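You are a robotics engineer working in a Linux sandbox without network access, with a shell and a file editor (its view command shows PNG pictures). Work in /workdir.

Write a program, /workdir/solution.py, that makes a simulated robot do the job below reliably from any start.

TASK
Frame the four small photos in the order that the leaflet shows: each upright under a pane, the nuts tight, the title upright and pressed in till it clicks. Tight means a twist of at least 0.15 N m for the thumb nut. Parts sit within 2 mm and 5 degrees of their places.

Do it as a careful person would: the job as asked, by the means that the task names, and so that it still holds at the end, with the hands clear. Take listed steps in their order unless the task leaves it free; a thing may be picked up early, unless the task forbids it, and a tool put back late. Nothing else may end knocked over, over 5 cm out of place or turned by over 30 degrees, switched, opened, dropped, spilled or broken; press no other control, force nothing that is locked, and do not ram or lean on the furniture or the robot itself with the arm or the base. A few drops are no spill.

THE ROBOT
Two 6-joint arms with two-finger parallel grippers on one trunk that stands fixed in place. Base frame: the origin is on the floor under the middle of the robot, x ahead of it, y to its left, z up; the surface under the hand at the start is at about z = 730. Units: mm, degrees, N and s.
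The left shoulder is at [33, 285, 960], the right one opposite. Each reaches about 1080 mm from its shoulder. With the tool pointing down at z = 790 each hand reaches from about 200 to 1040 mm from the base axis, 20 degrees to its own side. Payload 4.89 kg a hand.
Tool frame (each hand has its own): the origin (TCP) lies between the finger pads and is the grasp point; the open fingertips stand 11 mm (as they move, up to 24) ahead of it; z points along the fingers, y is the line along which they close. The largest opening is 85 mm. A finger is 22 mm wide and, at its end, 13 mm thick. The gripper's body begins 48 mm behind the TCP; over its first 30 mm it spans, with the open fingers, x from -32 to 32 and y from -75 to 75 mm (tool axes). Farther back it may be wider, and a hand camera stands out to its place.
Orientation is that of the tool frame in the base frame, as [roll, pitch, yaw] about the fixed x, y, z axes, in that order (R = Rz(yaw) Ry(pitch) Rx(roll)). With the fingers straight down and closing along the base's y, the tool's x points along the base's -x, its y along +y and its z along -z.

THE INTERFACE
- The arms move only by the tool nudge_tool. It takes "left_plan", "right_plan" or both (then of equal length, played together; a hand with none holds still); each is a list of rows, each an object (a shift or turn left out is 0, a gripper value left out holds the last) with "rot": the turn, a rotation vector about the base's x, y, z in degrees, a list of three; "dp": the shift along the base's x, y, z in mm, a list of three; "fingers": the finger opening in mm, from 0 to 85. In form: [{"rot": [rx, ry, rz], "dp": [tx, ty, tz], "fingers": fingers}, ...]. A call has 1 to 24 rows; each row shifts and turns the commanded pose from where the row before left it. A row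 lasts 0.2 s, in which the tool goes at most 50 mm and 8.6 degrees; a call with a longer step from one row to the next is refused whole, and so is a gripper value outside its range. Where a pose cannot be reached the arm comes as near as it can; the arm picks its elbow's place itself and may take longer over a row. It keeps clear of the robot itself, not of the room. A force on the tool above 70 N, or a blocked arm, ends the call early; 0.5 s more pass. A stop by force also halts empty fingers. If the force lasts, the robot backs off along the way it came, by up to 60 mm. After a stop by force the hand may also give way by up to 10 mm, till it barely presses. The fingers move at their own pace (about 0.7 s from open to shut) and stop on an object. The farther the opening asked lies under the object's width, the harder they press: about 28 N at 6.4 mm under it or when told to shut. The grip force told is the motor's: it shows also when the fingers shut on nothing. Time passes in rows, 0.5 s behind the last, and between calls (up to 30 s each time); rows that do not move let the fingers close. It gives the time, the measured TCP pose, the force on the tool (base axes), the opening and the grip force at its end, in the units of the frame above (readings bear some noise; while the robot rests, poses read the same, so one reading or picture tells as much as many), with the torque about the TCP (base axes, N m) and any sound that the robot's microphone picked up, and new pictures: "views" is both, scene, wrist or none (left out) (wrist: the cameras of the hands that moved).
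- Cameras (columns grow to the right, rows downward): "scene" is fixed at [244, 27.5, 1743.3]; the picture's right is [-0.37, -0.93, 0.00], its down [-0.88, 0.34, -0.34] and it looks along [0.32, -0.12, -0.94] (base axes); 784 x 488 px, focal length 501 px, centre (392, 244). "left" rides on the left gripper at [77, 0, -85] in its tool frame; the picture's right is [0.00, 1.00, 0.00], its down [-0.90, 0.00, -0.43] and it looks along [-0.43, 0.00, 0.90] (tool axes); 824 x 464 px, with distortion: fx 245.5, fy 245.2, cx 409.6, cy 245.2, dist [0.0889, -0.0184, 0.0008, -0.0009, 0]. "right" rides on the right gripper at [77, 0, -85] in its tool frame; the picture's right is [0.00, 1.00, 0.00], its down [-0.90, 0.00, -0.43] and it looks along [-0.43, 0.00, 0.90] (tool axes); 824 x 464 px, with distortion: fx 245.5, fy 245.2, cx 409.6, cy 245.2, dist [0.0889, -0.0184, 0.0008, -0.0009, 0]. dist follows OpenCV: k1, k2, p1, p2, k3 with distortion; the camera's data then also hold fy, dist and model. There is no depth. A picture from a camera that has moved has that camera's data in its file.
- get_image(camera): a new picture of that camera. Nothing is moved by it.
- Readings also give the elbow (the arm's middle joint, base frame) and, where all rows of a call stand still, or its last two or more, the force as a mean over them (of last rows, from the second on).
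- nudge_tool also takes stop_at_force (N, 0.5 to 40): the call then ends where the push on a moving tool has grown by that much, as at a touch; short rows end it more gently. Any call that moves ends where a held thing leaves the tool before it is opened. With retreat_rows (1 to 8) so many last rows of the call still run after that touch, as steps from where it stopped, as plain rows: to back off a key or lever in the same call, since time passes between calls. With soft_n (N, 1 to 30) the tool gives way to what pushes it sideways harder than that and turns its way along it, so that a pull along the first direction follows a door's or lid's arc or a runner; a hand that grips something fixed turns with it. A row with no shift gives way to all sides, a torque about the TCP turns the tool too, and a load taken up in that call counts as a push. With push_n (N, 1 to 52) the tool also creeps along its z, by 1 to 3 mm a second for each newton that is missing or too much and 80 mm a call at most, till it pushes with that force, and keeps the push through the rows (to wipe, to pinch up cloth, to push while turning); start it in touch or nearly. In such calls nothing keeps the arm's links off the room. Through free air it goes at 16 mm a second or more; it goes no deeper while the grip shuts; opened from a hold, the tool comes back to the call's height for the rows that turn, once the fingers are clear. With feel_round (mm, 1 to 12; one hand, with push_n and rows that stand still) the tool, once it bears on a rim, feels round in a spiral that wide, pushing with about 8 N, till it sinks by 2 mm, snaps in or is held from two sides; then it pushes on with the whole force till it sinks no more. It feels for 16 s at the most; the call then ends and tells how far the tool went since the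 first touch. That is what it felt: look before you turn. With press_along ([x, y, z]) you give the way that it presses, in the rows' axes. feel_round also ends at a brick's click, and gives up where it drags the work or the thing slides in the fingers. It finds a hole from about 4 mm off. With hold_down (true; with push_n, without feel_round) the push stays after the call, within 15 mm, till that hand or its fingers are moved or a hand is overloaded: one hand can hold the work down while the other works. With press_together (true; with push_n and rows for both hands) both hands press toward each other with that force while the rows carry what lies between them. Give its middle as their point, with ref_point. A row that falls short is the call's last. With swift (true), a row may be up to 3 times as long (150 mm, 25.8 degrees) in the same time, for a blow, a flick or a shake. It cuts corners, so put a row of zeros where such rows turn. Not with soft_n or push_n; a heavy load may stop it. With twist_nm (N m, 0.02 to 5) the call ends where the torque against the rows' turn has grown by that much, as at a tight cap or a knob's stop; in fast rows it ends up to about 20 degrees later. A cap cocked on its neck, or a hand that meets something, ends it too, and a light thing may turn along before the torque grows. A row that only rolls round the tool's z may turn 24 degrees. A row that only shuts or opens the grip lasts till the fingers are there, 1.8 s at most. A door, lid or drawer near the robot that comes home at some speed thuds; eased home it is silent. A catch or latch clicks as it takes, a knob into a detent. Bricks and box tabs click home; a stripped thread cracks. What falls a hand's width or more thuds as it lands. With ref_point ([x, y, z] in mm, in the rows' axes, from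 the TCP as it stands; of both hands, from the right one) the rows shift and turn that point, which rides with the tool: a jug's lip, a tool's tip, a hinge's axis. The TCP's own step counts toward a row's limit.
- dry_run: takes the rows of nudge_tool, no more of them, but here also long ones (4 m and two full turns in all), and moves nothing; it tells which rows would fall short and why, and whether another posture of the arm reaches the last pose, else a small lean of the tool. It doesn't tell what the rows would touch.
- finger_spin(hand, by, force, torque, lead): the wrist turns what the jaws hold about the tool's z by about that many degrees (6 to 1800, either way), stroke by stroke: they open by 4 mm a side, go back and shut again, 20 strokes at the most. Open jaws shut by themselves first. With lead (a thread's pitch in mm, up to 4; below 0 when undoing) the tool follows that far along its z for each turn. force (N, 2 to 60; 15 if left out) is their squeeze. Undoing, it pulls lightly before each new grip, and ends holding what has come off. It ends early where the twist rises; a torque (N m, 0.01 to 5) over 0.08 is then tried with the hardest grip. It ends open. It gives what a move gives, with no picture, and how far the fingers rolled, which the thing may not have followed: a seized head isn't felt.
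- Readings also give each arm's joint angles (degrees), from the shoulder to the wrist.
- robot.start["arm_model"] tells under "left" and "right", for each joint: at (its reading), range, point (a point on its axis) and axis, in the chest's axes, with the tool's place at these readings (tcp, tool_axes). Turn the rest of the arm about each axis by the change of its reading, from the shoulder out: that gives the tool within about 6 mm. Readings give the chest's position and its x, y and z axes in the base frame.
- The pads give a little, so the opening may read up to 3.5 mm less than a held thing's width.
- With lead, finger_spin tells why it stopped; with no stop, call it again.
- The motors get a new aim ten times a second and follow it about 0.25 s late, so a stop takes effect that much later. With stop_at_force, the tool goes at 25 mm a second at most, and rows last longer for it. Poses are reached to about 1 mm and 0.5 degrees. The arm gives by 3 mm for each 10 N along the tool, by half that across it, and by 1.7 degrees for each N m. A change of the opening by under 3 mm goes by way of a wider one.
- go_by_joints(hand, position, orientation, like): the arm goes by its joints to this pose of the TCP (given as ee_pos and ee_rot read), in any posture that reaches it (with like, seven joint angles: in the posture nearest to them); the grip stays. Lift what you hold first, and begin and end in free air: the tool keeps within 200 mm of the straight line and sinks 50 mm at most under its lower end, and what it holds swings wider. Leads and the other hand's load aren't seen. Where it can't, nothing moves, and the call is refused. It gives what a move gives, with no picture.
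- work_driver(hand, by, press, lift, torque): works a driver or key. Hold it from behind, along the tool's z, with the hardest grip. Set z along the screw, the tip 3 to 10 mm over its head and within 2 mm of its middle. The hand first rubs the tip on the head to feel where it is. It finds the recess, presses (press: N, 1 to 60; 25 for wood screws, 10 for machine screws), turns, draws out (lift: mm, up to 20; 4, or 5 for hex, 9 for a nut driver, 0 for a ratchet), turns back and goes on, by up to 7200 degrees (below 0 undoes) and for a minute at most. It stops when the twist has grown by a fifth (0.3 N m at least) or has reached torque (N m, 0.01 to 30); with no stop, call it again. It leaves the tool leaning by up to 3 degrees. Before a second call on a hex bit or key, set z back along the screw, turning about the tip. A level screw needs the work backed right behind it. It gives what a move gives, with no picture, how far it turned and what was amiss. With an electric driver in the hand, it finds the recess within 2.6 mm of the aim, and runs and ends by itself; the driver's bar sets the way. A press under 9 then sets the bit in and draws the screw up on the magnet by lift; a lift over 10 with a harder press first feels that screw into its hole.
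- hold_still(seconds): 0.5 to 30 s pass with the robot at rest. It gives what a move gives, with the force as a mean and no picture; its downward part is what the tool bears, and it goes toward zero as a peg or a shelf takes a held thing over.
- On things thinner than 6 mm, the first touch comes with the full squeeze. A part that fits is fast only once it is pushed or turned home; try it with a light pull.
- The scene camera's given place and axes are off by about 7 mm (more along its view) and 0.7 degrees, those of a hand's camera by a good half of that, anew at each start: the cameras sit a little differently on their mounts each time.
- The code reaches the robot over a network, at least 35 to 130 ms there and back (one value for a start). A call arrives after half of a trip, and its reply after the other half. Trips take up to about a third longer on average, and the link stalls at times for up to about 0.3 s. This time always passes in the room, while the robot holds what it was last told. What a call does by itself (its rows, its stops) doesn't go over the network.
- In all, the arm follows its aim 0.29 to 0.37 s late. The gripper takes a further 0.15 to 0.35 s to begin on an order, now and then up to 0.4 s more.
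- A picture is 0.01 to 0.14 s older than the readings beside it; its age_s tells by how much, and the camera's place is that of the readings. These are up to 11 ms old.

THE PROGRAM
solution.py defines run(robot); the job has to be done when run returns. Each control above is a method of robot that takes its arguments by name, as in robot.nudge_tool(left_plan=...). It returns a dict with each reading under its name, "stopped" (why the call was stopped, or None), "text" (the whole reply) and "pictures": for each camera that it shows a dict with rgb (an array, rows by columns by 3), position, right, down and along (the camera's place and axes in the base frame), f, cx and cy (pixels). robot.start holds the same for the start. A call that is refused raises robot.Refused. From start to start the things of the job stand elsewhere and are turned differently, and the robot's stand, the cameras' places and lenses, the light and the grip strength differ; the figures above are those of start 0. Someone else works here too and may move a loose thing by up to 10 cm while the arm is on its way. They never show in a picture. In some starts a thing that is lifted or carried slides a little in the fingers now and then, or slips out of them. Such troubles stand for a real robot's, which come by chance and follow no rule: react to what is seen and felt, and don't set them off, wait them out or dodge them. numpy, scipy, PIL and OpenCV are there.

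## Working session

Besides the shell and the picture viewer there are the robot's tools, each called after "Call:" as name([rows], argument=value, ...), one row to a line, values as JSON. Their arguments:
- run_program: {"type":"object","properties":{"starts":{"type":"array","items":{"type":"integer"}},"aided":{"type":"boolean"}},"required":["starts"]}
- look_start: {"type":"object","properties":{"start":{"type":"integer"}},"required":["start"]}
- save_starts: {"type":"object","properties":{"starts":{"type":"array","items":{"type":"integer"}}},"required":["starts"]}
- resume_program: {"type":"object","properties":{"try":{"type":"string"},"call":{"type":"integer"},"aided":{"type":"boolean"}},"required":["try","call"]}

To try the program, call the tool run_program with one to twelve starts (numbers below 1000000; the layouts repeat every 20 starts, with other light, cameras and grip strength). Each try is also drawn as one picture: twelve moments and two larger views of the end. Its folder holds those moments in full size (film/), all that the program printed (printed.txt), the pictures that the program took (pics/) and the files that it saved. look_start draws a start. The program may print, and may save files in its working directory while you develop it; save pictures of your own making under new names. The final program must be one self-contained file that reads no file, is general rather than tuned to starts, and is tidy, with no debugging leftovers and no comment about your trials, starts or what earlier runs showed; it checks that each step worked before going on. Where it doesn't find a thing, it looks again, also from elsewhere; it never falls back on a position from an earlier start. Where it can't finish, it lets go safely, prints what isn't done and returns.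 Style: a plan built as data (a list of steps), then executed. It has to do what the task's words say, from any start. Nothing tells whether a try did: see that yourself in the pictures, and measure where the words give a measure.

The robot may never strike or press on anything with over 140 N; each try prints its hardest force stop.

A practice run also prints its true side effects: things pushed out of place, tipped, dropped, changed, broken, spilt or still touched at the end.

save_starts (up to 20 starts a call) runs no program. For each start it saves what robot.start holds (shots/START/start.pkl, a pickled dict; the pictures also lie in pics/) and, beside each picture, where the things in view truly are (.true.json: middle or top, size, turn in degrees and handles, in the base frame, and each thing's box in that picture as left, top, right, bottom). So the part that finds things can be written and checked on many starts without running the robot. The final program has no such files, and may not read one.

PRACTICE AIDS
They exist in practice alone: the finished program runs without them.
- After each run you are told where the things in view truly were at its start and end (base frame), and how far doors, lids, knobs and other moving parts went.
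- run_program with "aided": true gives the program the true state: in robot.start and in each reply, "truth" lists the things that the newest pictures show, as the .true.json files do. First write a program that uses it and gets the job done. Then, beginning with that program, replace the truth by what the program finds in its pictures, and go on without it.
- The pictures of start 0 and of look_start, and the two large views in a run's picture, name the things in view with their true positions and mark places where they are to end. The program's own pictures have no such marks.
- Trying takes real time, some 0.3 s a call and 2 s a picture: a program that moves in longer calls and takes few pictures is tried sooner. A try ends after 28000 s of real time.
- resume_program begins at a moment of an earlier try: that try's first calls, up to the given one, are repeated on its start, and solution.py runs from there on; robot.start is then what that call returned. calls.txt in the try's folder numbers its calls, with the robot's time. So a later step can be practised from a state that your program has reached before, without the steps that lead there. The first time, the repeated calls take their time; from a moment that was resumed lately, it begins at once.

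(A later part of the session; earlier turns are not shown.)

```bash
cd /workdir/dev; wc -l see.py act.py hooks.py; cat mk.sh; cat act.py | sed -n 1,520p
```

```text
  461 see.py
 1037 act.py
  127 hooks.py
 1625 total
#!/bin/bash
# usage: mk.sh final | mk.sh dev QUICK "SKIPLIST" CAP TRIES CHAOS MAXDROP
cd /workdir/dev
if [ "$1" = final ]; then cat see.py act.py > ../solution.py
else (cat see.py act.py; echo; echo "QUICK = ${2:-0}; SKIP = [${3}]; CAP = ${4:-1200}; DEV_TRIES = ${5:-4}; CHAOS = ${6:-0}; MAXDROP = ${7:-2}; KINDS = '${8:-photo pane front nut title}'"; cat hooks.py) > ../solution.py; fi
python -c "import sys; sys.path.insert(0,'/workdir'); import solution"


# ---------------------------------------------------------------- an arm

GIVE = 0.5  # mm by which the commanded pose lies under the hand for each newton of push


class Mishap(Exception):
    """A step went otherwise than planned and has to be taken again."""


class Arm:
    def __init__(self, robot, name):
        self.robot, self.name = robot, name
        self.side = 1 if name == 'left' else -1
        self.axis = np.array([60, 420 * self.side])
        self.mount = MOUNT
        self.part = self.held = self.grasp = None
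        self.clicked = False
        self.read(robot.start)
        self.take_aim()

    def read(self, reply):
        R = Rotation.from_euler('xyz', reply[self.name + '_ee_rot'], degrees=True).as_matrix()
        self.hand = pose(reply[self.name + '_ee_pos'], R) @ TURNED_OVER
        self.opening = reply[self.name + '_width']
        self.clicked |= bool(re.search('snap|click', str(reply.get('heard'))))
        return reply.get('stopped')

    def take_aim(self):
        """The commanded pose is not told: it is tracked as aim, a running mean of the poses reached."""
        self.aim, self.arrivals = self.hand.copy(), 1

    def call(self, control, **arguments):
        try:
            return control(**arguments)
        except self.robot.Refused as refusal:
            raise Mishap(str(refusal)) from refusal

    def nudge(self, rows, **options):
        return self.read(self.call(self.robot.nudge_tool, **{self.name + '_plan': rows}, **options))

    def look(self):
        picture = self.call(self.robot.get_image, camera=self.name)['pictures'][self.name]
        return View(picture, self.hand @ TURNED_OVER, self.mount, self.opening)

    def joints(self, hand):
        """The angles of the first and the last joint at a pose."""
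        x, y = hand[:2, 3] - self.axis
        first = np.degrees(np.arctan2(-self.side * y, x) - np.arcsin(134 / max(np.hypot(x, y), 134)))
        return first, wrap(first + self.side * yaw_of(hand))

    def spare_reach(self, hand):
        wrist = hand @ pose((0, 0, 242))
        heading = np.radians(-self.side * self.joints(wrist)[0])
        outward = np.array([np.cos(heading), np.sin(heading)])
        lean = np.arctan2(hand[:2, 2] @ outward, hand[2, 2])
        span = np.sqrt(max(817 ** 2 - (wrist[2, 3] + 100 * np.sin(lean) - 960) ** 2, 0))
        return span + 100 * np.cos(lean) - (wrist[:2, 3] - self.axis) @ outward

    def reaches(self, hand):
        return self.spare_reach(raised(hand, 40)) > 3 and abs(self.joints(hand)[1]) < 168

    def nearest(self, hand):
        """The pose drawn in, if need be, to where the arm reaches it."""
        inward = self.axis - hand[:2, 3]
        pull = max(0, 5 - self.spare_reach(hand)) * inward / norm(inward)
        first, last = self.joints(pose(hand[:3, 3] + (*pull, 0), hand[:3, :3]))
        return shifted(hand, np.r_[pull, 0, 0, 0, self.side * (np.clip(last, -170, 170) - last)])

    def rows_to(self, goal, pace):
        """Rows along a straight line that turn the way that keeps the last joint within its range."""
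        ends = []
        for T in self.aim, goal:
            first, last = self.joints(T)
            lean = Rotation.from_matrix(T[:3, :3] @ turn(0, 0, -yaw_of(T))).as_rotvec(degrees=True)
            ends.append(np.r_[T[:3, 3], lean[:2], self.side * (last - first)])
        change = ends[1] - ends[0]
        count = int(max(norm(change[:3]) / pace, norm(change[3:]) / 8)) + 1
        turns = [turn(*v[3:5], 0) @ turn(0, 0, v[5]) for v in np.linspace(*ends, count + 1)]
        return [{'dp': (change[:3] / count).tolist(),
                 'rot': Rotation.from_matrix(b @ a.T).as_rotvec(degrees=True).tolist()}
                for a, b in zip(turns, turns[1:])]

    def move(self, goal, pace=40, guard=None, opening=None):
        """Goes straight to goal. With a guard it stops at a touch of that force, and tells whether it did."""
        rows = self.rows_to(goal, pace) + ([] if guard else [{'dp': [0, 0, 0]}])
        if opening is not None:
            rows[0]['fingers'] = opening
        options = {'stop_at_force': guard} if guard else {}
        for first in range(0, len(rows), 24):
            stopped = self.nudge(rows[first:first + 24], **options)
            if stopped and guard and 'as was asked' in stopped:
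                line = goal[:3, 3] - self.aim[:3, 3]
                gone = line * ((self.hand - self.aim)[:3, 3] @ line) / (line @ line)
                self.aim = pose(self.aim[:3, 3] + gone, goal[:3, :3])
                return True
            if stopped:
                self.take_aim()
                raise Mishap(stopped)
        miss = (self.hand - goal)[:3, 3]
        if norm(miss) > 14:
            self.take_aim()
            raise Mishap('the arm fell short')
        self.arrivals += 1
        self.aim = pose(goal[:3, 3] + miss * (0 if guard else max(1 / self.arrivals, 0.2)), goal[:3, :3])
        return False

    def settle(self, goal, yaw_slack):
        """Goes to goal and takes up the play in the wrist. Gives the aim that holds the hand there."""
        aim = goal
        for _ in range(5):
            self.move(aim)
            error = Rotation.from_matrix(goal[:3, :3] @ self.hand[:3, :3].T).as_rotvec(degrees=True)
            if abs(error[2]) < yaw_slack and norm(error[:2]) < 0.7:
                break
            aim = shifted(aim, np.r_[0, 0, 0, error])
        return pose(goal[:3, 3], self.aim[:3, :3])

    def fingers(self, opening):
        self.nudge([{'fingers': opening}])

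    def push(self, force, feel=None):
        """Presses down with a force, feeling round for the way in if asked to."""
        stopped = self.nudge([{'dp': [0, 0, 0]}] * 3, push_n=force, **({'feel_round': feel} if feel else {}))
        self.take_aim()
        self.aim[2, 3] -= 0 if stopped else GIVE * force

    def spin(self, degrees, torque):
        """Screws on what is between the fingers. Gives why it stopped, if it did, and the thread's advance."""
        reply = self.call(self.robot.finger_spin, hand=self.name, by=degrees, lead=THREAD_PITCH, torque=torque)
        stopped = self.read(reply)
        self.take_aim()
        return stopped, reply.get('fingers rolled', 0) / 360 * THREAD_PITCH

    def drag(self, shift, force):
        """Slides the fingertips level while they press down."""
        count = int(norm(shift) / 2) + 1
        self.nudge([{'dp': (shift / count).tolist()}] * count, push_n=force)
        self.take_aim()


# ---------------------------------------------------------------- parts and grips

# Where a part may be gripped: the place in its frame, the hand's turn, and its width there.
# It is mounted from the first of its grips; the others serve where it is hemmed in.
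Grip = namedtuple('Grip', 'x y yaw width')
CARD_GRIPS = [Grip(x, 0, 0, 50) for x in (0, 12, -12, 24, -24)] + [Grip(0, y, 90, 72) for y in (0, 13, -13)]
GRIPS = {'photo': CARD_GRIPS, 'pane': CARD_GRIPS, 'front': [Grip(0, 0, 0, 30)], 'back': [Grip(-14, 0, 0, 21)],
         'title': [Grip(0, y, 90, 16) for y in (0, 20, -20)] + [Grip(0, 0, 0, 70)], 'nut': [Grip(0, 0, 0, 22)]}

# How far the fingertips should, and must at least, reach down a part's sides.
DEPTH = {'photo': (7, 2.5), 'pane': (4.5, 2.5), 'front': (8, 5), 'back': (6, 3), 'title': (4.5, 3), 'nut': (8, 4.5)}

SPARE_OPENINGS = (11, 5)
PITCH_RANGE = (-22, 35)
HAND_CORNERS = np.array([(x, y, z) for x, z, half in ((32, 48, 75), (-32, 48, 75), (-95, 70, 65), (68, 95, 55))
                         for y in np.linspace(-half, half, 7)])

# A way to take a part up: the hand's pose, the width gripped, the opening before that,
# and whether the part can be mounted from it.
Grasp = namedtuple('Grasp', 'hand width opening direct cost')
Step = namedtuple('Step', 'action part base place')

# The middle of the arms' reach on the table, round which the parts board is first looked for.
WORKSPACE = flat(650, 0, 740)

THREAD_PITCH, THREAD_LENGTH = 1.0, 5.7
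FLUSH = (-2.4, 1.8)
TIGHT = 0.15
TRIES = 12


class Part:
    """What is known of a part. Once mounted, it goes where its base goes."""

    def __init__(self, name):
        self.name = name
        self.kind = next(kind for kind in SIZE if kind in name)
        self.height = SIZE[self.kind][2]
        self.base = self.place = self.own_pose = self.felt_at = None
        self.lost = self.stale = True
        self.mounted = self.threaded = False
        self.layers = [0] * len(POCKETS)
        self.false_leads, self.failed_hands = [], []

    @property
    def goal(self):
        return self.base.pose @ self.place

    @property
    def pose(self):
        return self.goal if self.mounted else self.own_pose

    @pose.setter
    def pose(self, T):
        if self.mounted:
            self.base.pose = T @ inv(self.place)
        else:
            self.own_pose = T

    def mount(self):
        self.mounted, self.lost = True, False
        if self.kind in ('photo', 'pane'):
            self.base.layers[POCKETS.index(tuple(self.place[:2, 3]))] += 1

    def half_height(self, T):
        x, y, z = np.abs(T[2, :3]) * SIZE[self.kind] / 2
        return z + (np.hypot(x, y) if self.kind == 'nut' else x + y)

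    def hold(self, grip, pitch=0):
        """The hand's pose as seen from the place of a grip."""
        return pose(R=turn(0, pitch, 0)) @ pose((0, 0, tip(grip.width) - DEPTH[self.kind][0] + self.height / 2))

    def turns(self):
        return range(0, 360, 15 if self.kind == 'nut' else 180)

    def alike(self, T):
        """The poses that are as good as T."""
        return [T @ flat(0, 0, 0, a) for a in self.turns()] if self.kind in ('nut', 'pane') else [T]


def grid(xs, ys, z=0):
    return np.array([(x, y, z) for x in xs for y in ys], float)


def footprint(part, margin=0):
    """Points, in a part's frame, all over its underside."""
    points = grid(*(np.linspace(-0.5, 0.5, 25) * (side + 2 * margin) for side in SIZE[part.kind][:2]), -part.height / 2)
    return points[norm(points[:, :2], axis=1) < 11 + margin] if part.kind == 'nut' else points


def fingertips(width, opening, margin):
    """Points, in the hand's frame, over all that the fingertips sweep as they close on a width."""
    across = np.linspace(width / 2 - 1, opening / 2 + 13 + margin, 6)
    return grid(np.linspace(-11 - margin, 11 + margin, 7), np.r_[across, -across], -tip(width))


def pitch_of(x, z):
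    """The angle of a direction about the line on which the fingers close, from -100 to 260 degrees."""
    return wrap(np.degrees(np.arctan2(x, z)) - 80) + 80


def release_pitch(pitch):
    """The hand's lean in setting down a part held at this pitch: as near flat as may be or,
    if the part is upside down, on its edge, from where the next grip rights it."""
    if 110 < pitch < 162:
        return pitch - 102
    return np.clip(pitch if pitch <= 110 else pitch - 180, *PITCH_RANGE)


def pitch_cost(pitch):
    """Leaning the hand is awkward, the more so toward the side of its camera."""
    return pitch ** 2 / (50 if pitch > 0 else 20)


# ---------------------------------------------------------------- the job

class Job:
    def __init__(self, robot, plan):
        self.arms = [Arm(robot, 'left'), Arm(robot, 'right')]
        self.parts = {step.part: Part(step.part) for step in plan if step.part}
        for step in plan:
            if step.base:
                self.parts[step.part].base, self.parts[step.part].place = self.parts[step.base], pose(step.place)
        self.front, self.back = self.parts['front'], self.parts['back']
        self.tray = WORKSPACE

    # ------------------------------------------------------------ getting about

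    def clear_height(self, arm):
        """The hand's height at which its fingers and its load pass over the studs."""
        below = 25
        if arm.part is not None:
            load = arm.aim @ arm.held
            below = max(below, arm.aim[2, 3] - load[2, 3] + arm.part.half_height(load))
        return self.tray[2, 3] + 46 + below

    def rise(self, arm, opening=None):
        lift = self.clear_height(arm) - arm.aim[2, 3]
        if lift > 3:
            arm.move(arm.nearest(raised(arm.aim, lift)), pace=20)
        if opening is not None and abs(arm.opening - opening) > 3:
            arm.fingers(opening)

    def park(self, arm):
        home = flat(450, 520 * arm.side, 1000)
        if apart(arm.aim, home) > 20:
            self.rise(arm)
            arm.move(arm.nearest(raised(arm.aim, max(0, 900 - arm.aim[2, 3]))))
            arm.move(home)

    def travel(self, arm, hand, opening=None):
        """Takes the hand over everything to above a pose, with the other arm out of the way."""
        self.park(self.arms[arm is self.arms[0]])
        self.rise(arm)
        arm.move(arm.nearest(raised(hand, max(0, self.clear_height(arm) - hand[2, 3]))), opening=opening)

    def nearer_arm(self, T):
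        return max(self.arms, key=lambda arm: arm.spare_reach(levelled(T)))

    def overlook(self, arm, x, y, yaw=0, height=240):
        """A wide view of the place x, y on the parts board."""
        self.travel(arm, self.tray @ flat(min(x + 20, 200), y, height, yaw), opening=85)
        return arm.look()

    def ground(self, points, but):
        """The height of whatever is known to lie under each point, one part aside."""
        layers = [heights(points, self.tray, TRAY_RELIEF)]
        for part in self.parts.values():
            T = part.pose
            if part is not but and not part.lost and inside(points, T[:2, 3], [norm(SIZE[part.kind])] * 2).any():
                layers.append(heights(points, raised(T, part.half_height(T) - part.height / 2), RELIEF[part.kind]))
        return np.max(layers, 0)

    def headroom(self, T, points, but):
        """How far points given in the frame T keep above the ground."""
        points = carry(T, points)
        return (points[:, 2] - self.ground(points, but)).min()

    # ------------------------------------------------------------ finding things

    def unclutter(self, view, part):
        """Hides what would pass for the part: any edges for a faint pane, the title's brass for a nut."""
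        for other in self.parts.values():
            if other is part or other.lost:
                continue
            if part.kind == 'pane' and not other.mounted:
                view.hide_edges(other.kind, other.pose)
            if part.kind == 'nut' and other.kind == 'title':
                view.hide_part(other.kind, other.pose)
        return view

    def sightings(self, views, part, leans=((0, 0),)):
        """Where pictures of one place may show a part, as pairs of a rating and a pose."""
        found, tried = [], []
        height = self.tray[2, 3] + part.height / 2 + (10 if part.kind in ('photo', 'pane', 'front') else 0)
        for view in views:
            if part.kind not in view.candidates:
                view.candidates[part.kind] = candidates(view, part, (*view.tool[:2, 3], height), (230, 300))
            for rough, score in view.candidates[part.kind]:
                if part.kind in ('nut', 'title'):
                    rough = self.landed(view, part, rough)
                if any(apart(rough, T) < 5 and abs(wrap(yaw_of(rough) - yaw_of(T))) < 7 for T in tried):
                    continue
                tried.append(rough)
                for lean in leans:
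                    T = rough @ pose(R=turn(*lean, 0))
                    T, quality = (rough, score) if part.kind == 'nut' else self.appraise(views, part, T)
                    if quality > 0.55 and self.plausible(view, part, T):
                        astray = max(0, *(np.abs(carry(inv(self.tray), T[:3, 3])[:2]) - np.divide(TRAY_SIZE, 2) - 20))
                        astray += 0 if part.pose is None else apart(T, part.pose) / 5
                        found.append((quality - astray / 200, T))
        return found

    def landed(self, view, part, T):
        """T slid along the line of sight to where the part would rest on what lies there."""
        eye = view.camera[:3, 3]
        line = eye + np.outer(np.linspace(0.7, 1.2, 120), T[:3, 3] - eye)
        return pose(line[np.argmax(line[:, 2] - part.height / 2 < self.ground(line, part))], T[:3, :3])

    def appraise(self, views, part, rough):
        """Fits a part to a rough pose, either way round, and rates the likeness from 0 to 1."""
        tilt = 12 if len(views) > 1 and part.kind != 'back' else 0.01
        T, agreement, in_sight = fit(views, part, rough, (20, 20, 5, tilt, tilt, 9))
        if agreement < 0.5:
            return T, 0.0
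        T, likeness = self.upright(views, part, T)
        if part.kind == 'title':
            likeness = 0.75 + 0.25 * likeness
        return T, agreement * min(1, in_sight / (0.4 if part.kind == 'pane' else 0.7)) * likeness

    def upright(self, views, part, T):
        """The pose turned to match the part's face, and how well the face matches."""
        if part.kind == 'pane':
            loose = [name for name in PHOTOS if not self.parts[name].mounted]
            return T, float(all(photo_likeness(views[-1], U, name) < 0.8 for name in loose for U in (T, T @ HALF_TURN)))
        if part.kind == 'photo':
            rates = [(max(photo_likeness(v, U, part.name) for v in views) - 0.7) / 0.17 for U in (T, T @ HALF_TURN)]
        elif part.kind == 'title':
            rates = [max(title_likeness(v, U) for v in views) / 0.75 for U in (T, T @ HALF_TURN)]
        else:
            return T, 1.0
        return T if rates[0] >= rates[1] else T @ HALF_TURN, min(1, max(rates))

    def plausible(self, view, part, T):
        """Not a drawing on the leaflet, not a thing of another job, and not a part known already."""
        x, y, _ = carry(inv(self.tray), T[:3, 3])
        farthest = 240 if part.kind in ('photo', 'pane') else 330
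        if part is not self.front and not (-260 < x < farthest and abs(y) < TRAY_SIZE[1] / 2 + 100):
            return False
        if part.felt_at is not None and not inside((inv(T) @ part.felt_at)[:3, 3], 0, np.add(SIZE[part.kind], 20)):
            return False
        if part.kind == 'pane' and T[2, 3] < self.ground(T[None, :3, 3], part)[0] - 9:
            return False
        if part is not self.front and x > TRAY_SIZE[0] / 2 + 20:
            around = view.rectify(T, np.array(SIZE[part.kind][:2]) / 2 + 15, 2.0)[0]
            if np.median(yellowness(around)) < np.median(yellowness(view.rgb[:280:8, ::8])) - 0.15:
                return False
        for other in self.parts.values():
            if other is part or other.lost or other.kind in ('front', 'back'):
                continue
            covered = inside(carry(inv(other.pose), T[:3, 3]), 0, SIZE[other.kind])
            if covered and part.pose is None and not other.mounted:
                return False
            if other.kind == part.kind and apart(T, other.pose) < 15 and (part.kind == 'nut' or not other.mounted):
                return False
        return sum(apart(T, lead) < 12 for lead in part.false_leads + part.failed_hands[1:]) < 2

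    def search(self, part):
        """Looks for a part round its last place, and then all over the table."""
        spots = [(x, y, 240) for y in (0, 250, -250) for x in (-50, 190)]
        if part.pose is not None:
            x, y, _ = carry(inv(self.tray), part.pose[:3, 3])
            spots.sort(key=lambda s: np.hypot(s[0] - x, s[1] - y))
            spots = [(x, y, 140)] * (part.kind not in ('front', 'back')) + [(x, y, 240)] + spots
        for yaw in 0, 40:
            for x, y, height in spots:
                arm = self.nearer_arm(self.tray @ flat(x, y, 0))
                views = [self.unclutter(self.overlook(arm, x, y + side, yaw, height), part) for side in (-40, 40)]
                found = self.sightings(views, part)
                if not found and part.kind in ('photo', 'pane', 'title'):
                    found = self.sightings(views, part, ((30, 0), (-30, 0), (0, 22), (0, -22)))
                if found or part.felt_at is not None:
                    part.pose = max(found, key=lambda f: f[0])[1] if found else part.felt_at
                    part.lost = False
                    return
            part.false_leads, part.failed_hands = [], part.failed_hands[-1:]
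        raise Mishap(f'the {part.name} is nowhere to be seen')

    def inspect(self, arm, part, yaw):
        """Measures a part from close by, in two views. Tells whether it is there."""
        if part.pose is part.felt_at:
            return True
        big = part.kind in ('front', 'back')
        above = flat(*part.pose[:3, 3], yaw)
        aside = np.sign(carry(inv(above), (*arm.axis, 0))[1])
        hidden = self.headroom(above, np.linspace((-11, 0, 3), (-77, 0, 140), 40), part) < 0
        ahead, views = 77 if hidden else 0, []
        for offset in [(15, 40 * aside, 130), (15, 0, 100)] if big else [(ahead + 5, 50 * aside, 80), (ahead, 0, 55)]:
            self.travel(arm, above @ pose(offset), opening=85)
            views.append(self.unclutter(arm.look(), part))
        if part.kind == 'nut':
            near = [T for T, score in candidates(views[1], part, part.pose[:3, 3], (40, 40))
                    if score > 0.5 and apart(T, part.pose) < 16]
            T, agreement, in_sight = fit_nut(views, part, near[0] if near else part.pose)
        else:
            fits = [fit(views, part, raised(part.pose, dz), LEVEL if part is self.back else ANYHOW, (12, 7, 4, 2.5))
                    for dz in (0, -8, 8)]
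            T, agreement, in_sight = max(fits, key=lambda f: f[1])
        T, likeness = self.upright(views, part, T)
        if agreement < (0.55 if part.kind in ('photo', 'pane') else 0.62) or in_sight < 0.35 or likeness < 0.6:
            part.false_leads.append(part.pose)
            part.lost = True
            return False
        if part.kind == 'nut' and tilt_of(T) > 75:
            way = np.degrees(np.arctan2(T[1, 2], T[0, 2]))
            T = flat(*T[:3, 3], wrap(way, 180) + 180) @ pose(R=turn(0, 90, 0))
        T = self.grounded(views, part, T)
        part.pose = T @ TURNED_OVER if part.kind == 'nut' and T[:3, 2] @ part.pose[:3, 2] < -0.3 else T
        return True

    def grounded(self, views, part, T):
        """A part that lies nearly level at the height of its support is fitted as lying on it."""
        if tilt_of(T) > {'nut': 10, 'front': 1.5}.get(part.kind, 4):
            return T
        z = self.ground(carry(T, footprint(part, -3)), part).max() + part.height / 2
        if part.mounted or part is self.back:
            z = part.goal[2, 3] if part.mounted else self.tray[2, 3] + part.height / 2
        z = z if abs(z - T[2, 3]) < 3 else T[2, 3]
        return fit(views, part, flat(*T[:2, 3], z, yaw_of(T)), LYING, (4, 2.5))[0]

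    def locate(self, part):
        for _ in range(6):
            if part.lost:
                self.search(part)
            if self.inspect(self.nearer_arm(part.pose), part, 0):
                part.stale = False
                return
        raise Mishap(f'the {part.name} could not be made out')

    def track(self, view, base):
        """Follows small shifts of the back or the front in a close view; after a large one it counts as lost."""
        T, agreement, _ = fit([view], base, base.pose)
        spot = pose(carry(inv(T), view.tool[:3, 3]) * (1, 1, 0))
        shift = (T @ spot - base.pose @ spot)[:3, 3]
        if agreement < 0.4 or norm(shift) > 4 or abs(wrap(yaw_of(T) - yaw_of(base.pose))) > 1.5:
            base.lost = True
        elif agreement > 0.55:
            base.pose = shifted(base.pose, np.r_[shift * min(1, 0.4 + norm(shift) / 3), 0, 0, 0])

    # ------------------------------------------------------------ the survey

    def learn_camera(self, arm):
        """Works out how the arm's camera sits on its hand, from views of the front."""
        s, front = arm.side, self.front
        F = flat(*front.pose[:3, 3])
        self.travel(arm, F @ flat(50, 230 * s, 225), opening=85)
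        views = [arm.look()]
        for offset, yaw, lean in (((-20, 70 * s, 128), 0, (0, 0)), ((0, 0, 120), 70 * s, (0, 10)),
                                  ((5, -80 * s, 106), -20 * s, (15 * s, 15)), ((0, 0, 120), -110 * s, (0, 10))):
            self.travel(arm, F @ flat(*offset, yaw) @ pose(R=turn(*lean, 0)))
            views.append(arm.look())
        first = arm is self.arms[0]
        mount, T, agreement = calibrate(views, front, levelled(front.pose), 99 if first else 0.1)
        if agreement < 0.8:
            front.lost = True
            raise Mishap('the views of the front do not agree')
        if first:
            top = self.feel_height(arm, raised(T, 5))
            mount, T, _ = calibrate(views, front, raised(T, top - 5 - T[2, 3]), 0.1)
            self.tray = (T if abs(yaw_of(T)) < 90 else T @ HALF_TURN) @ pose(TRAY_FROM_FRONT)
        arm.mount, front.pose = mount, T
        return views[0]

    def touch(self, arm, T):
        """Sets the shut fingertips on the surface near T."""
        hand = flat(*T[:2, 3], T[2, 3] + tip(0), wrap(yaw_of(T), 180))
        self.travel(arm, hand, opening=0)
        arm.move(raised(hand, 8), pace=4, guard=3) or arm.move(raised(hand, -8), pace=0.8, guard=3)
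```

```bash
cd /workdir/dev; sed -n 520,1040p act.py
```

```text
        arm.move(raised(hand, 8), pace=4, guard=3) or arm.move(raised(hand, -8), pace=0.8, guard=3)

    def feel_height(self, arm, T):
        self.touch(arm, T)
        height = arm.hand[2, 3] - tip(0)
        self.rise(arm, 85)
        return height

    def survey(self, _):
        views = []
        for arm in self.arms:
            if self.front.lost:
                self.search(self.front)
            views += [self.learn_camera(arm), self.overlook(arm, 190, 250 * arm.side)]
        for part in sorted(self.parts.values(), key=lambda part: part.kind == 'nut'):
            found = part.lost and [f for view in views for f in self.sightings([self.unclutter(view, part)], part)]
            if found:
                part.pose, part.lost = max(found, key=lambda f: f[0])[1], False

    # ------------------------------------------------------------ choosing grips and ways

    def grasps(self, arm, part):
        """The ways in which an arm can take a part up."""
        T, leaning = part.pose, tilt_of(part.pose) > 4
        if part.kind == 'nut' and not leaning:
            T = flat(*T[:3, 3])
        for grip, yaw in product(GRIPS[part.kind], part.turns()):
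            G = T @ flat(grip.x, grip.y, 0, grip.yaw + yaw)
            plumb, roll = pitch_of(G[2, 0], G[2, 2]), np.degrees(np.arcsin(G[2, 1]))
            if abs(roll) > (12 if part.kind == 'nut' else 30):
                continue
            leans = {0, np.clip(-plumb, *PITCH_RANGE), -7, -14, -21, 12, 24} if leaning else (0, -7, -14, -21)
            skews = (0, np.clip(roll, -17, 17)) if abs(roll) > 2 and part.kind != 'nut' else (0,)
            for lean, skew in product(leans, skews):
                pitch = plumb + lean
                skewed = G @ pose((0, 0, -grip.width / 2 * abs(np.radians(skew))), turn(-skew, 0, 0))
                grasp = self.fit_fingers(arm, part, skewed @ part.hold(grip, pitch), grip.width)
                if grasp:
                    direct = grip is GRIPS[part.kind][0] and max(abs(pitch), abs(skew)) < 2
                    cost = pitch_cost(lean) + pitch_cost(pitch) + abs(skew) / 2 + abs(grip.x + grip.y) / 3
                    yield grasp._replace(direct=direct and not (leaning and part.kind == 'nut'), cost=grasp.cost + cost)
                    if not leaning:
                        break

    def fit_fingers(self, arm, part, hand, width):
        """A grasp with the fingers as deep as the ground lets them go, or None."""
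        if not arm.reaches(hand) or self.headroom(hand, HAND_CORNERS, part) < 10:
            return None
        wanted, least = DEPTH[part.kind]
        for opening in np.add(width, SPARE_OPENINGS):
            short, short_with_margin = (max(0, 0.4 - self.headroom(hand, fingertips(width, opening, margin), part))
                                        for margin in (1.2, 5))
            if wanted - short >= least:
                cost = 10 * short + 3 * min(short_with_margin, 10) + 200 / (opening - width)
                cost += abs(yaw_of(hand)) / 10 + apart(arm.aim, hand) / 100
                cost += 70 * sum(apart(hand, T) < 8 and tilt_of(inv(T) @ hand) < 4 for T in part.failed_hands)
                return Grasp(hand @ pose((0, 0, short)), width, float(opening), False, cost)

    def placing(self, arm, part, held, goal):
        """The best hand pose that brings a part held in this way to its goal, or None."""
        hands = [T @ inv(held) for T in part.alike(goal)]
        hands = [hand for hand in hands if tilt_of(hand) < 4.5 and arm.reaches(hand)]
        return min(hands, key=lambda hand: abs(yaw_of(hand)), default=None)

    def route(self, part, goal):
        """The cheapest arm and grasp to take a part toward its goal; the grasp has no hand if there is none."""
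        options = [(self.nearer_arm(part.pose), Grasp(None, 0, 0, False, 9999))]
        for arm in self.arms:
            for grasp in self.grasps(arm, part):
                there = self.placing(arm, part, inv(grasp.hand) @ part.pose, goal) if grasp.direct else None
                onward = 100 if there is None else abs(yaw_of(there)) / 8 + max(0, 20 - arm.spare_reach(there)) / 4
                options.append((arm, grasp._replace(cost=grasp.cost + onward)))
        return min(options, key=lambda option: option[1].cost)

    def resting_place(self, arm):
        """Where to set a held part down so that either hand can take it up afresh."""
        part = arm.part
        if part is self.back:
            return flat(*(arm.hand @ arm.held)[:2, 3], self.tray[2, 3] + 9, yaw_of(arm.hand @ arm.held))
        if part is self.front:
            spots = [self.tray @ inv(pose(TRAY_FROM_FRONT)) @ flat(0, 0, 0, a) for a in (0, 180)]
        elif part.kind in ('photo', 'pane'):
            spots = [self.front.pose @ flat(7, y, 7, a) for y in (0, 72, -72) for a in (0, 180)]
        else:
            spots = [self.tray @ flat(x, y, part.height / 2, a)
                     for x in (-95, -60) for y in (0, 135, -135) for a in range(0, 360, 30)]
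        pitch = pitch_of(-arm.held[0, 2], arm.held[2, 2])
        overturn = pose(R=turn(0, release_pitch(pitch) - pitch, 0))
        grip = GRIPS[part.kind][0]
        holds = [flat(0, 0, 0, grip.yaw + yaw) @ part.hold(grip) for yaw in (0, 180)]
        options = []
        for spot in spots:
            hand = spot @ inv(arm.held)
            hand = hand @ pose(arm.held[:3, 3]) @ overturn @ pose(-arm.held[:3, 3])
            if arm.reaches(hand) and self.headroom(hand, HAND_CORNERS, part) > 0:
                onward = any(other.reaches(spot @ hold) and self.placing(other, part, inv(hold), part.goal) is not None
                             for other in self.arms for hold in holds)
                crowded = self.headroom(spot, footprint(part, 20), part) < -1.5
                cost = 300 * crowded + 100 * (not onward) + abs(yaw_of(hand)) / 10 + apart(spot, part.goal) / 100
                options.append((cost + max(0, 30 - arm.spare_reach(hand)), hand @ arm.held))
        if not options:
            raise Mishap(f'there is no place for the {part.name}')
        return min(options, key=lambda option: option[0])[1]

    # ------------------------------------------------------------ taking up and setting down

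    def holding(self, arm):
        return arm.part is not None and -5 < arm.opening - arm.grasp.width < 4

    def check_hold(self, arm):
        if not self.holding(arm):
            raise Mishap(f'the {arm.part.name} is not in the fingers')

    def draw_out(self, part, goal):
        """Slides a hemmed-in part, under the shut fingertips, to where it can be gripped."""
        T, options = part.pose, []
        sunk = min(0, self.headroom(T, footprint(part, -1), part))
        for way in range(0, 360, 30):
            for distance in 5, 10, 16, 24, 34:
                shift = turn(0, 0, way)[:, 0] * distance
                part.pose = shifted(T, np.r_[shift, 0, 0, 0])
                if self.headroom(part.pose, footprint(part, -1), part) < sunk - 2:
                    break
                options.append((self.route(part, goal)[1].cost - distance / 100, shift))
        part.pose = T
        if not options:
            raise Mishap(f'there is no way to grip the {part.name}')
        shift = min(options, key=lambda option: option[0])[1]
        arm = self.nearer_arm(T)
        self.touch(arm, pose(T[:3, 3] + (*5 * shift[:2] / norm(shift), part.half_height(T))))
        if arm.hand[2, 3] - tip(0) > T[2, 3] + part.half_height(T) + 2:
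            raise Mishap(f'the fingertips do not get down to the {part.name}')
        arm.drag(shift, 2)
        self.rise(arm, 85)
        part.pose, part.lost = shifted(T, np.r_[shift, 0, 0, 0]), True

    def take(self, part, goal):
        """Closes the fingers on a part. Gives the arm that holds it."""
        for _ in range(6):
            if part.lost:
                self.search(part)
            arm, grasp = self.route(part, goal)
            if self.inspect(arm, part, 0 if grasp.hand is None else yaw_of(grasp.hand)):
                chosen, grasp = self.route(part, goal)
                if grasp.hand is None:
                    self.draw_out(part, goal)
                    raise Mishap(f'the {part.name} was hemmed in and had to be slid aside')
                if chosen is arm:
                    break
        else:
            raise Mishap(f'the {part.name} could not be taken up')
        hand, part.felt_at = grasp.hand, None
        part.failed_hands.append(hand)
        self.travel(arm, hand)
        arm.fingers(grasp.opening)
        if arm.move(raised(hand, 10), pace=5, guard=6) or arm.move(hand, pace=2, guard=5):
            if arm.hand[2, 3] - hand[2, 3] > 2:
                raise Mishap(f'the fingers met something beside the {part.name}')
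            arm.move(raised(arm.aim, 2))
        elif part.kind in ('pane', 'title'):
            for _ in range(4):
                if abs(arm.hand[2, 3] - hand[2, 3]) > 0.5:
                    arm.move(raised(hand, 1))
                    arm.move(hand)
        arm.fingers(grasp.width - 10)
        planned, found = inv(hand) @ part.pose, inv(arm.hand) @ part.pose
        pitch = pitch_of(found[0, 2], found[2, 2])
        yaw = 0 if part.kind == 'nut' else round(yaw_of(planned) / 90) * 90
        arm.part, arm.grasp = part, grasp
        arm.held = pose((found[0, 3], 0, found[2, 3]), turn(0, pitch, 0) @ turn(0, 0, yaw))
        self.check_hold(arm)
        part.failed_hands.pop()
        return arm

    def lift(self, arm):
        """Lifts the held part; a card with an end under something is first slid out."""
        part = arm.part
        if part.kind in ('photo', 'pane'):
            ways = [turn(0, 0, way)[:, 0] for way in range(0, 360, 30)]
            for shift in [np.zeros(3)] + [way * distance for distance in range(6, 60, 6) for way in ways]:
                if self.headroom(part.pose @ pose(shift), footprint(part, -3), part) > -part.height - 2:
                    if shift.any():
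                        shift = part.pose[:3, :3] @ shift * (1 + 6 / norm(shift))
                        arm.move(shifted(arm.aim, np.r_[shift + (0, 0, 1), 0, 0, 0]), pace=2, guard=6)
                    break
        arm.move(raised(arm.aim, 6), pace=3)
        self.rise(arm)
        self.check_hold(arm)

    def check_seat(self, arm, view):
        """Measures how the held part sits in the fingers. Tells whether that is fit for mounting it."""
        part = arm.part
        freedom = (9, 9, 3, 2, 12, 3) if part.kind != 'nut' else (9, 9, 1, 12, 12, 12)
        free, agreement, _ = fit([view], part, arm.hand @ arm.held, freedom, (10, 5, 2.5))
        if agreement < 0.55:
            return True
        change = inv(arm.hand) @ free
        tilt, shift = tilt_of(inv(arm.held) @ change), norm((change - arm.held)[:3, 3])
        if tilt > (9 if part.kind == 'nut' else 3.5) or shift > 3.5:
            arm.held = change
            return False
        change = inv(arm.hand) @ fit([view], part, arm.hand @ arm.held, LYING, (5, 2.5))[0]
        if part is self.front:
            arm.held = change
        elif abs(change[0, 3] - arm.held[0, 3]) > 1:
            arm.held[0, 3] = change[0, 3]
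        return True

    def let_go(self, arm):
        arm.part.pose = arm.hand @ arm.held
        arm.fingers(min(arm.grasp.width + 7, arm.grasp.opening))
        arm.part = None
        self.rise(arm)

    def set_down(self, arm, spot):
        part = arm.part
        hand = spot @ inv(arm.held)
        self.swing(arm, hand)
        self.check_hold(arm)
        early = part.half_height(spot) - part.height / 2 + 12
        arm.move(raised(hand, early), pace=5, guard=5) or arm.move(raised(hand, -4), pace=1, guard=3)
        self.let_go(arm)
        if tilt_of(spot) < 60:
            part.pose = flat(*part.pose[:2, 3], spot[2, 3], yaw_of(part.pose))

    def swing(self, arm, hand):
        """Carries the held part to above a hand pose; the long front is turned where it was taken up."""
        if arm.part is self.front and abs(wrap(yaw_of(hand) - yaw_of(arm.aim))) > 20:
            self.travel(arm, arm.aim)
            self.travel(arm, self.tray @ pose((-95, 0, 0)) @ pose(R=inv(self.tray)[:3, :3] @ hand[:3, :3]))
        self.travel(arm, hand)

    def recover(self):
        """Empties the hands after a mishap."""
        for arm in self.arms:
            part = arm.part
            if self.holding(arm):
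                try:
                    self.rise(arm)
                    self.set_down(arm, self.resting_place(arm))
                except Mishap as mishap:
                    print(f'While setting the {part.name} down: {mishap}')
            if self.holding(arm):
                with suppress(Mishap):
                    arm.move(raised(arm.aim, -100), pace=3, guard=4)
            if arm.part is not None:
                self.let_go(arm)
                part.pose = flat(*part.pose[:2, 3], self.tray[2, 3] + part.height / 2, yaw_of(part.pose))
                part.lost = True
            self.rise(arm)

    def refresh(self, base):
        """Measures the back or the front afresh if it may have moved, and keeps the work within reach."""
        if base.lost or base.stale:
            self.locate(base)
            self.bring_in_reach()

    def covers_back(self):
        outline_on_back = carry(inv(self.back.pose) @ self.front.pose, footprint(self.front))
        return inside(outline_on_back, 0, SIZE['back']).any()

    def fetch(self, part):
        """Brings a part to above its place, by way of a resting place where one grip will not do.
        Gives the arm and the hand pose in which the part would be home; a nut on its thread is only gripped."""
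        base = part.base
        for _ in range(5):
            covering = part is self.front and self.covers_back()
            if not covering:
                self.refresh(base)
            arm = self.take(part, part.goal)
            if part.threaded and apart(part.pose, part.goal) < 6:
                return arm, None
            self.lift(arm)
            hand = self.placing(arm, part, arm.held, part.goal) if arm.grasp.direct and not covering else None
            if hand is not None:
                self.swing(arm, hand)
                self.check_hold(arm)
                view = arm.look()
                seated = self.check_seat(arm, view)
                if part is not self.front:
                    view.hide_part(part.kind, arm.hand @ arm.held)
                    self.track(view, base)
                hand = self.placing(arm, part, arm.held, part.goal)
                if seated and not base.lost and hand is not None:
                    return arm, hand
            self.set_down(arm, self.resting_place(arm))
        raise Mishap(f'the {part.name} could not be brought to its place')

    def choose(self, part):
        """Panes are alike and so are nuts: the name goes to the loose one that is handiest."""
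        if part.kind in ('pane', 'nut'):
            loose = [p for p in self.parts.values() if p.kind == part.kind and not p.mounted]
            best = min(loose, key=lambda p: 9000 if p.lost else self.route(p, part.goal)[1].cost)
            part.pose, part.lost, best.pose, best.lost = best.pose, best.lost, part.pose, part.lost

    def lower(self, arm, hand, entry, force, feel, slack):
        """Lowers the held part into its place, feeling for the way in if it stops on the rim."""
        aim = arm.settle(raised(hand, entry + 3), {'front': 0.15, 'title': 0.3}.get(arm.part.kind, 0.5))
        touched = arm.move(raised(aim, -entry - 13), pace=1, guard=force)
        self.check_hold(arm)
        if arm.hand[2, 3] - hand[2, 3] > slack:
            arm.push(force + 2, feel)
            self.check_hold(arm)
        if not touched or arm.hand[2, 3] - hand[2, 3] > slack:
            raise Mishap(f'the {arm.part.name} does not go in')

    # ------------------------------------------------------------ checking the work

    def confirm(self, arm, part):
        """Looks whether a part that has been let go sits in its place."""
        self.travel(arm, raised(arm.aim, 30), opening=85)
        view = arm.look()
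        if part is not self.front:
            self.track(view, part.base)
        if part.base.lost:
            self.locate(part.base)
        T, agreement, _ = fit([view], part, part.goal, LYING, (5, 2.5))
        T, likeness = self.upright([view], part, T)
        turned = 0 if part.kind == 'nut' else abs(wrap(yaw_of(T) - yaw_of(part.goal)))
        if agreement < 0.5 or likeness < 0.5 or apart(T, part.goal) > 2 or turned > 3:
            raise Mishap(f'the {part.name} is not seen in its place')
        return T

    def is_home(self, part):
        """Looks from two sides whether a part lies level in its place."""
        self.locate(part)
        astray = inv(part.goal) @ part.pose
        return norm(astray[:3, 3]) < 4 and tilt_of(astray) < 1.5 and abs(yaw_of(astray)) < 3

    def feel_top(self, part, T):
        """How far what is felt at T stands above the top of a part that would lie there."""
        top = raised(T, part.height / 2)
        return self.feel_height(self.nearer_arm(T), top) - top[2, 3]

    def lies_flush(self, part):
        """Feels at both its ends whether a part is all the way down in its place."""
        end = np.array((0, 144, 0) if part is self.front else (18, 9, 0))
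        return all(FLUSH[0] < self.feel_top(part, part.goal @ pose(side * end)) < FLUSH[1] for side in (1, -1))

    def ease_in(self, pane):
        """Rubs a cocked pane round under the fingertips so that it drops into its pocket. Tells whether it has."""
        arm = self.nearer_arm(pane.goal)
        self.touch(arm, raised(pane.goal, pane.height))
        arm.push(8, feel=8)
        self.locate(self.back)
        pane.pose = pane.felt_at = pane.goal
        return self.lies_flush(pane)

    def feel_for(self, pane):
        """Feels in the pockets near a pane's last place, where it is hard to see. Tells whether it is home;
        any empty pocket will do for that, as the panes are alike."""
        pane.felt_at = None
        owners = [part for part in self.parts.values() if part.kind == 'pane' and apart(part.goal, pane.pose) < 70]
        for owner in sorted(owners, key=lambda owner: apart(owner.goal, pane.pose)):
            rest = raised(owner.goal, pane.height * owner.mounted)
            excess = self.feel_top(pane, rest)
            if excess > FLUSH[0]:
                pane.pose = pane.felt_at = rest
                pane.lost = True
                if owner.mounted or excess > 6:
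                    return False
                pane.place, owner.place = owner.place, pane.place
                return self.lies_flush(pane) or self.ease_in(pane)
        return False

    # ------------------------------------------------------------ the steps

    def bring_in_reach(self, back=None):
        """Moves the back board, as little as will do, till one arm or the other reaches every place on it."""
        def spare(T):
            places = [T @ flat(x, y, 80) for x, y in (*STUDS, *POCKETS, SLOT)]
            return min(max(arm.spare_reach(place) for arm in self.arms) for place in places)

        if back is not None:
            self.locate(back)
        back = self.back
        if self.front.mounted or spare(back.pose) > 6:
            return
        border = grid(np.linspace(-71, 71, 25), np.linspace(-166, 166, 56), -7)
        options = []
        for x, y, a in product(range(-96, 1, 4), range(-40, 41, 5), range(-16, 17, 2)):
            spot = shifted(back.pose, np.array([x, y, 0, 0, 0, a]))
            if (margin := spare(spot)) > 7:
                options.append((np.hypot(x, y) + abs(a) + 3 * max(0, 18 - margin), spot))
        options.sort(key=lambda option: option[0])
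        spot = next((spot for _, spot in options if self.headroom(spot, border, back) > 0), None)
        if spot is None:
            raise Mishap('there is no room to bring the back board within reach')
        arm = self.take(back, spot)
        self.lift(arm)
        self.set_down(arm, spot)
        self.locate(back)
        if spare(back.pose) < 6:
            raise Mishap('the back board is still out of reach')

    def lay_photo(self, photo):
        self.refresh(self.back)
        if photo.pose is None or apart(photo.pose, photo.goal) > 70 or not self.is_home(photo):
            arm, hand = self.fetch(photo)
            self.lower(arm, hand, entry=11, force=5, feel=3, slack=2.5)
            self.let_go(arm)
            self.confirm(arm, photo)
            if not self.is_home(photo):
                raise Mishap(f'the {photo.name} does not lie flat in its pocket')
        photo.mount()

    def lay_pane(self, pane):
        self.refresh(self.back)
        if pane.pose is None or not self.feel_for(pane):
            arm, hand = self.fetch(pane)
            self.lower(arm, hand, entry=4, force=5, feel=3, slack=1.5)
            self.let_go(arm)
            if not self.feel_for(pane):
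                raise Mishap(f'the {pane.name} does not lie in its pocket')
        pane.mount()

    def lay_front(self, front):
        self.back.stale = True
        if not (self.is_home(front) and self.lies_flush(front)):
            arm, hand = self.fetch(front)
            self.lower(arm, hand, entry=19, force=7, feel=3, slack=1.5)
            self.let_go(arm)
            front.pose = self.confirm(arm, front)
            if not self.lies_flush(front):
                raise Mishap('the front does not lie flat on the back')
        self.back.pose = front.pose @ inv(front.place)
        front.mount()

    def screw_nut(self, nut):
        arm, hand = self.fetch(nut)
        if hand is not None:
            self.lower(arm, raised(hand, THREAD_LENGTH), entry=3.3, force=4, feel=2, slack=1.2)
            if arm.hand[2, 3] - hand[2, 3] < THREAD_LENGTH / 3:
                arm.held = arm.held @ TURNED_OVER
                raise Mishap(f'the {nut.name} slides over the thread, so it is upside down')
        nut.pose, nut.threaded, arm.part = arm.hand @ arm.held, True, None
        ahead = nut.pose[2, 3] - nut.goal[2, 3]
        for _ in range(4):
            stopped, advance = arm.spin(1800, 0.25)
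            if stopped:
                break
            ahead = max(ahead - advance, 0.7)
            arm.move(flat(*arm.aim[:2, 3], nut.goal[2, 3] + ahead - arm.held[2, 3], yaw_of(arm.aim)))
        self.locate(self.front)
        gap = self.feel_height(arm, raised(nut.goal, 9)) - nut.goal[2, 3] - nut.height / 2
        nut.pose, nut.threaded = raised(nut.goal, gap), gap < THREAD_LENGTH - 1
        twist = re.search(r'([\d.]+) N m', stopped or '')
        if gap > 1.2 or not ('torque asked' in (stopped or '') or twist and float(twist[1]) > 1.15 * TIGHT):
            raise Mishap(f'the {nut.name} is not tight')
        self.confirm(arm, nut)
        nut.mount()

    def press_title(self, title):
        """Presses the title in while holding it and, where that is not enough, with the fingertips."""
        for arm in self.arms:
            arm.clicked = False
        arm, hand = self.fetch(title)
        self.lower(arm, hand, entry=5, force=4, feel=2, slack=4)
        if not arm.clicked:
            arm.push(10, 2)
        self.check_hold(arm)
        self.let_go(arm)
        self.confirm(arm, title)
        for y, force in (0, 15), (-20, 20), (20, 20), (0, 35):
            if not arm.clicked:
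                self.touch(arm, title.goal @ pose((0, y, title.height / 2)))
                arm.push(force)
                self.rise(arm)
        if not arm.clicked:
            raise Mishap('the title does not click in')
        title.mount()

    def perform(self, step):
        """Takes a step, and takes it again after a mishap. Tells whether it is done."""
        part = self.parts.get(step.part)
        for attempt in range(TRIES):
            try:
                self.recover()
                if step.base and attempt:
                    part.base.stale = True
                elif step.base:
                    self.choose(part)
                step.action(self, part)
                return True
            except (Mishap, ValueError, cv2.error) as mishap:
                print(f'{step.part or "survey"}: {mishap}')
        return False

    def withdraw(self):
        for _ in range(3):
            try:
                self.recover()
                for arm in self.arms:
                    self.park(arm)
                return
            except Mishap as mishap:
                print(f'While withdrawing: {mishap}')


def make_plan():
    """The leaflet's steps: what is done, with which part, on which other, and where its middle ends."""
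    return [Step(Job.survey, None, None, None),
            Step(Job.bring_in_reach, 'back', None, None),
            *[Step(Job.lay_photo, name, 'back', (*pocket, 3)) for name, pocket in zip(PHOTOS, POCKETS)],
            *[Step(Job.lay_pane, f'pane {i}', 'back', (*pocket, 7)) for i, pocket in enumerate(POCKETS, 1)],
            Step(Job.lay_front, 'front', 'back', (0, 0, 14)),
            *[Step(Job.screw_nut, f'nut {i}', 'front', (*stud, 10)) for i, stud in enumerate(STUDS, 1)],
            Step(Job.press_title, 'title', 'front', (*SLOT, 6))]


def run(robot):
    plan = make_plan()
    job = Job(robot, plan)
    for index, step in enumerate(plan):
        if not job.perform(step):
            print('Not done:', ', '.join(later.part for later in plan[index:] if later.part))
            break
    job.withdraw()
```

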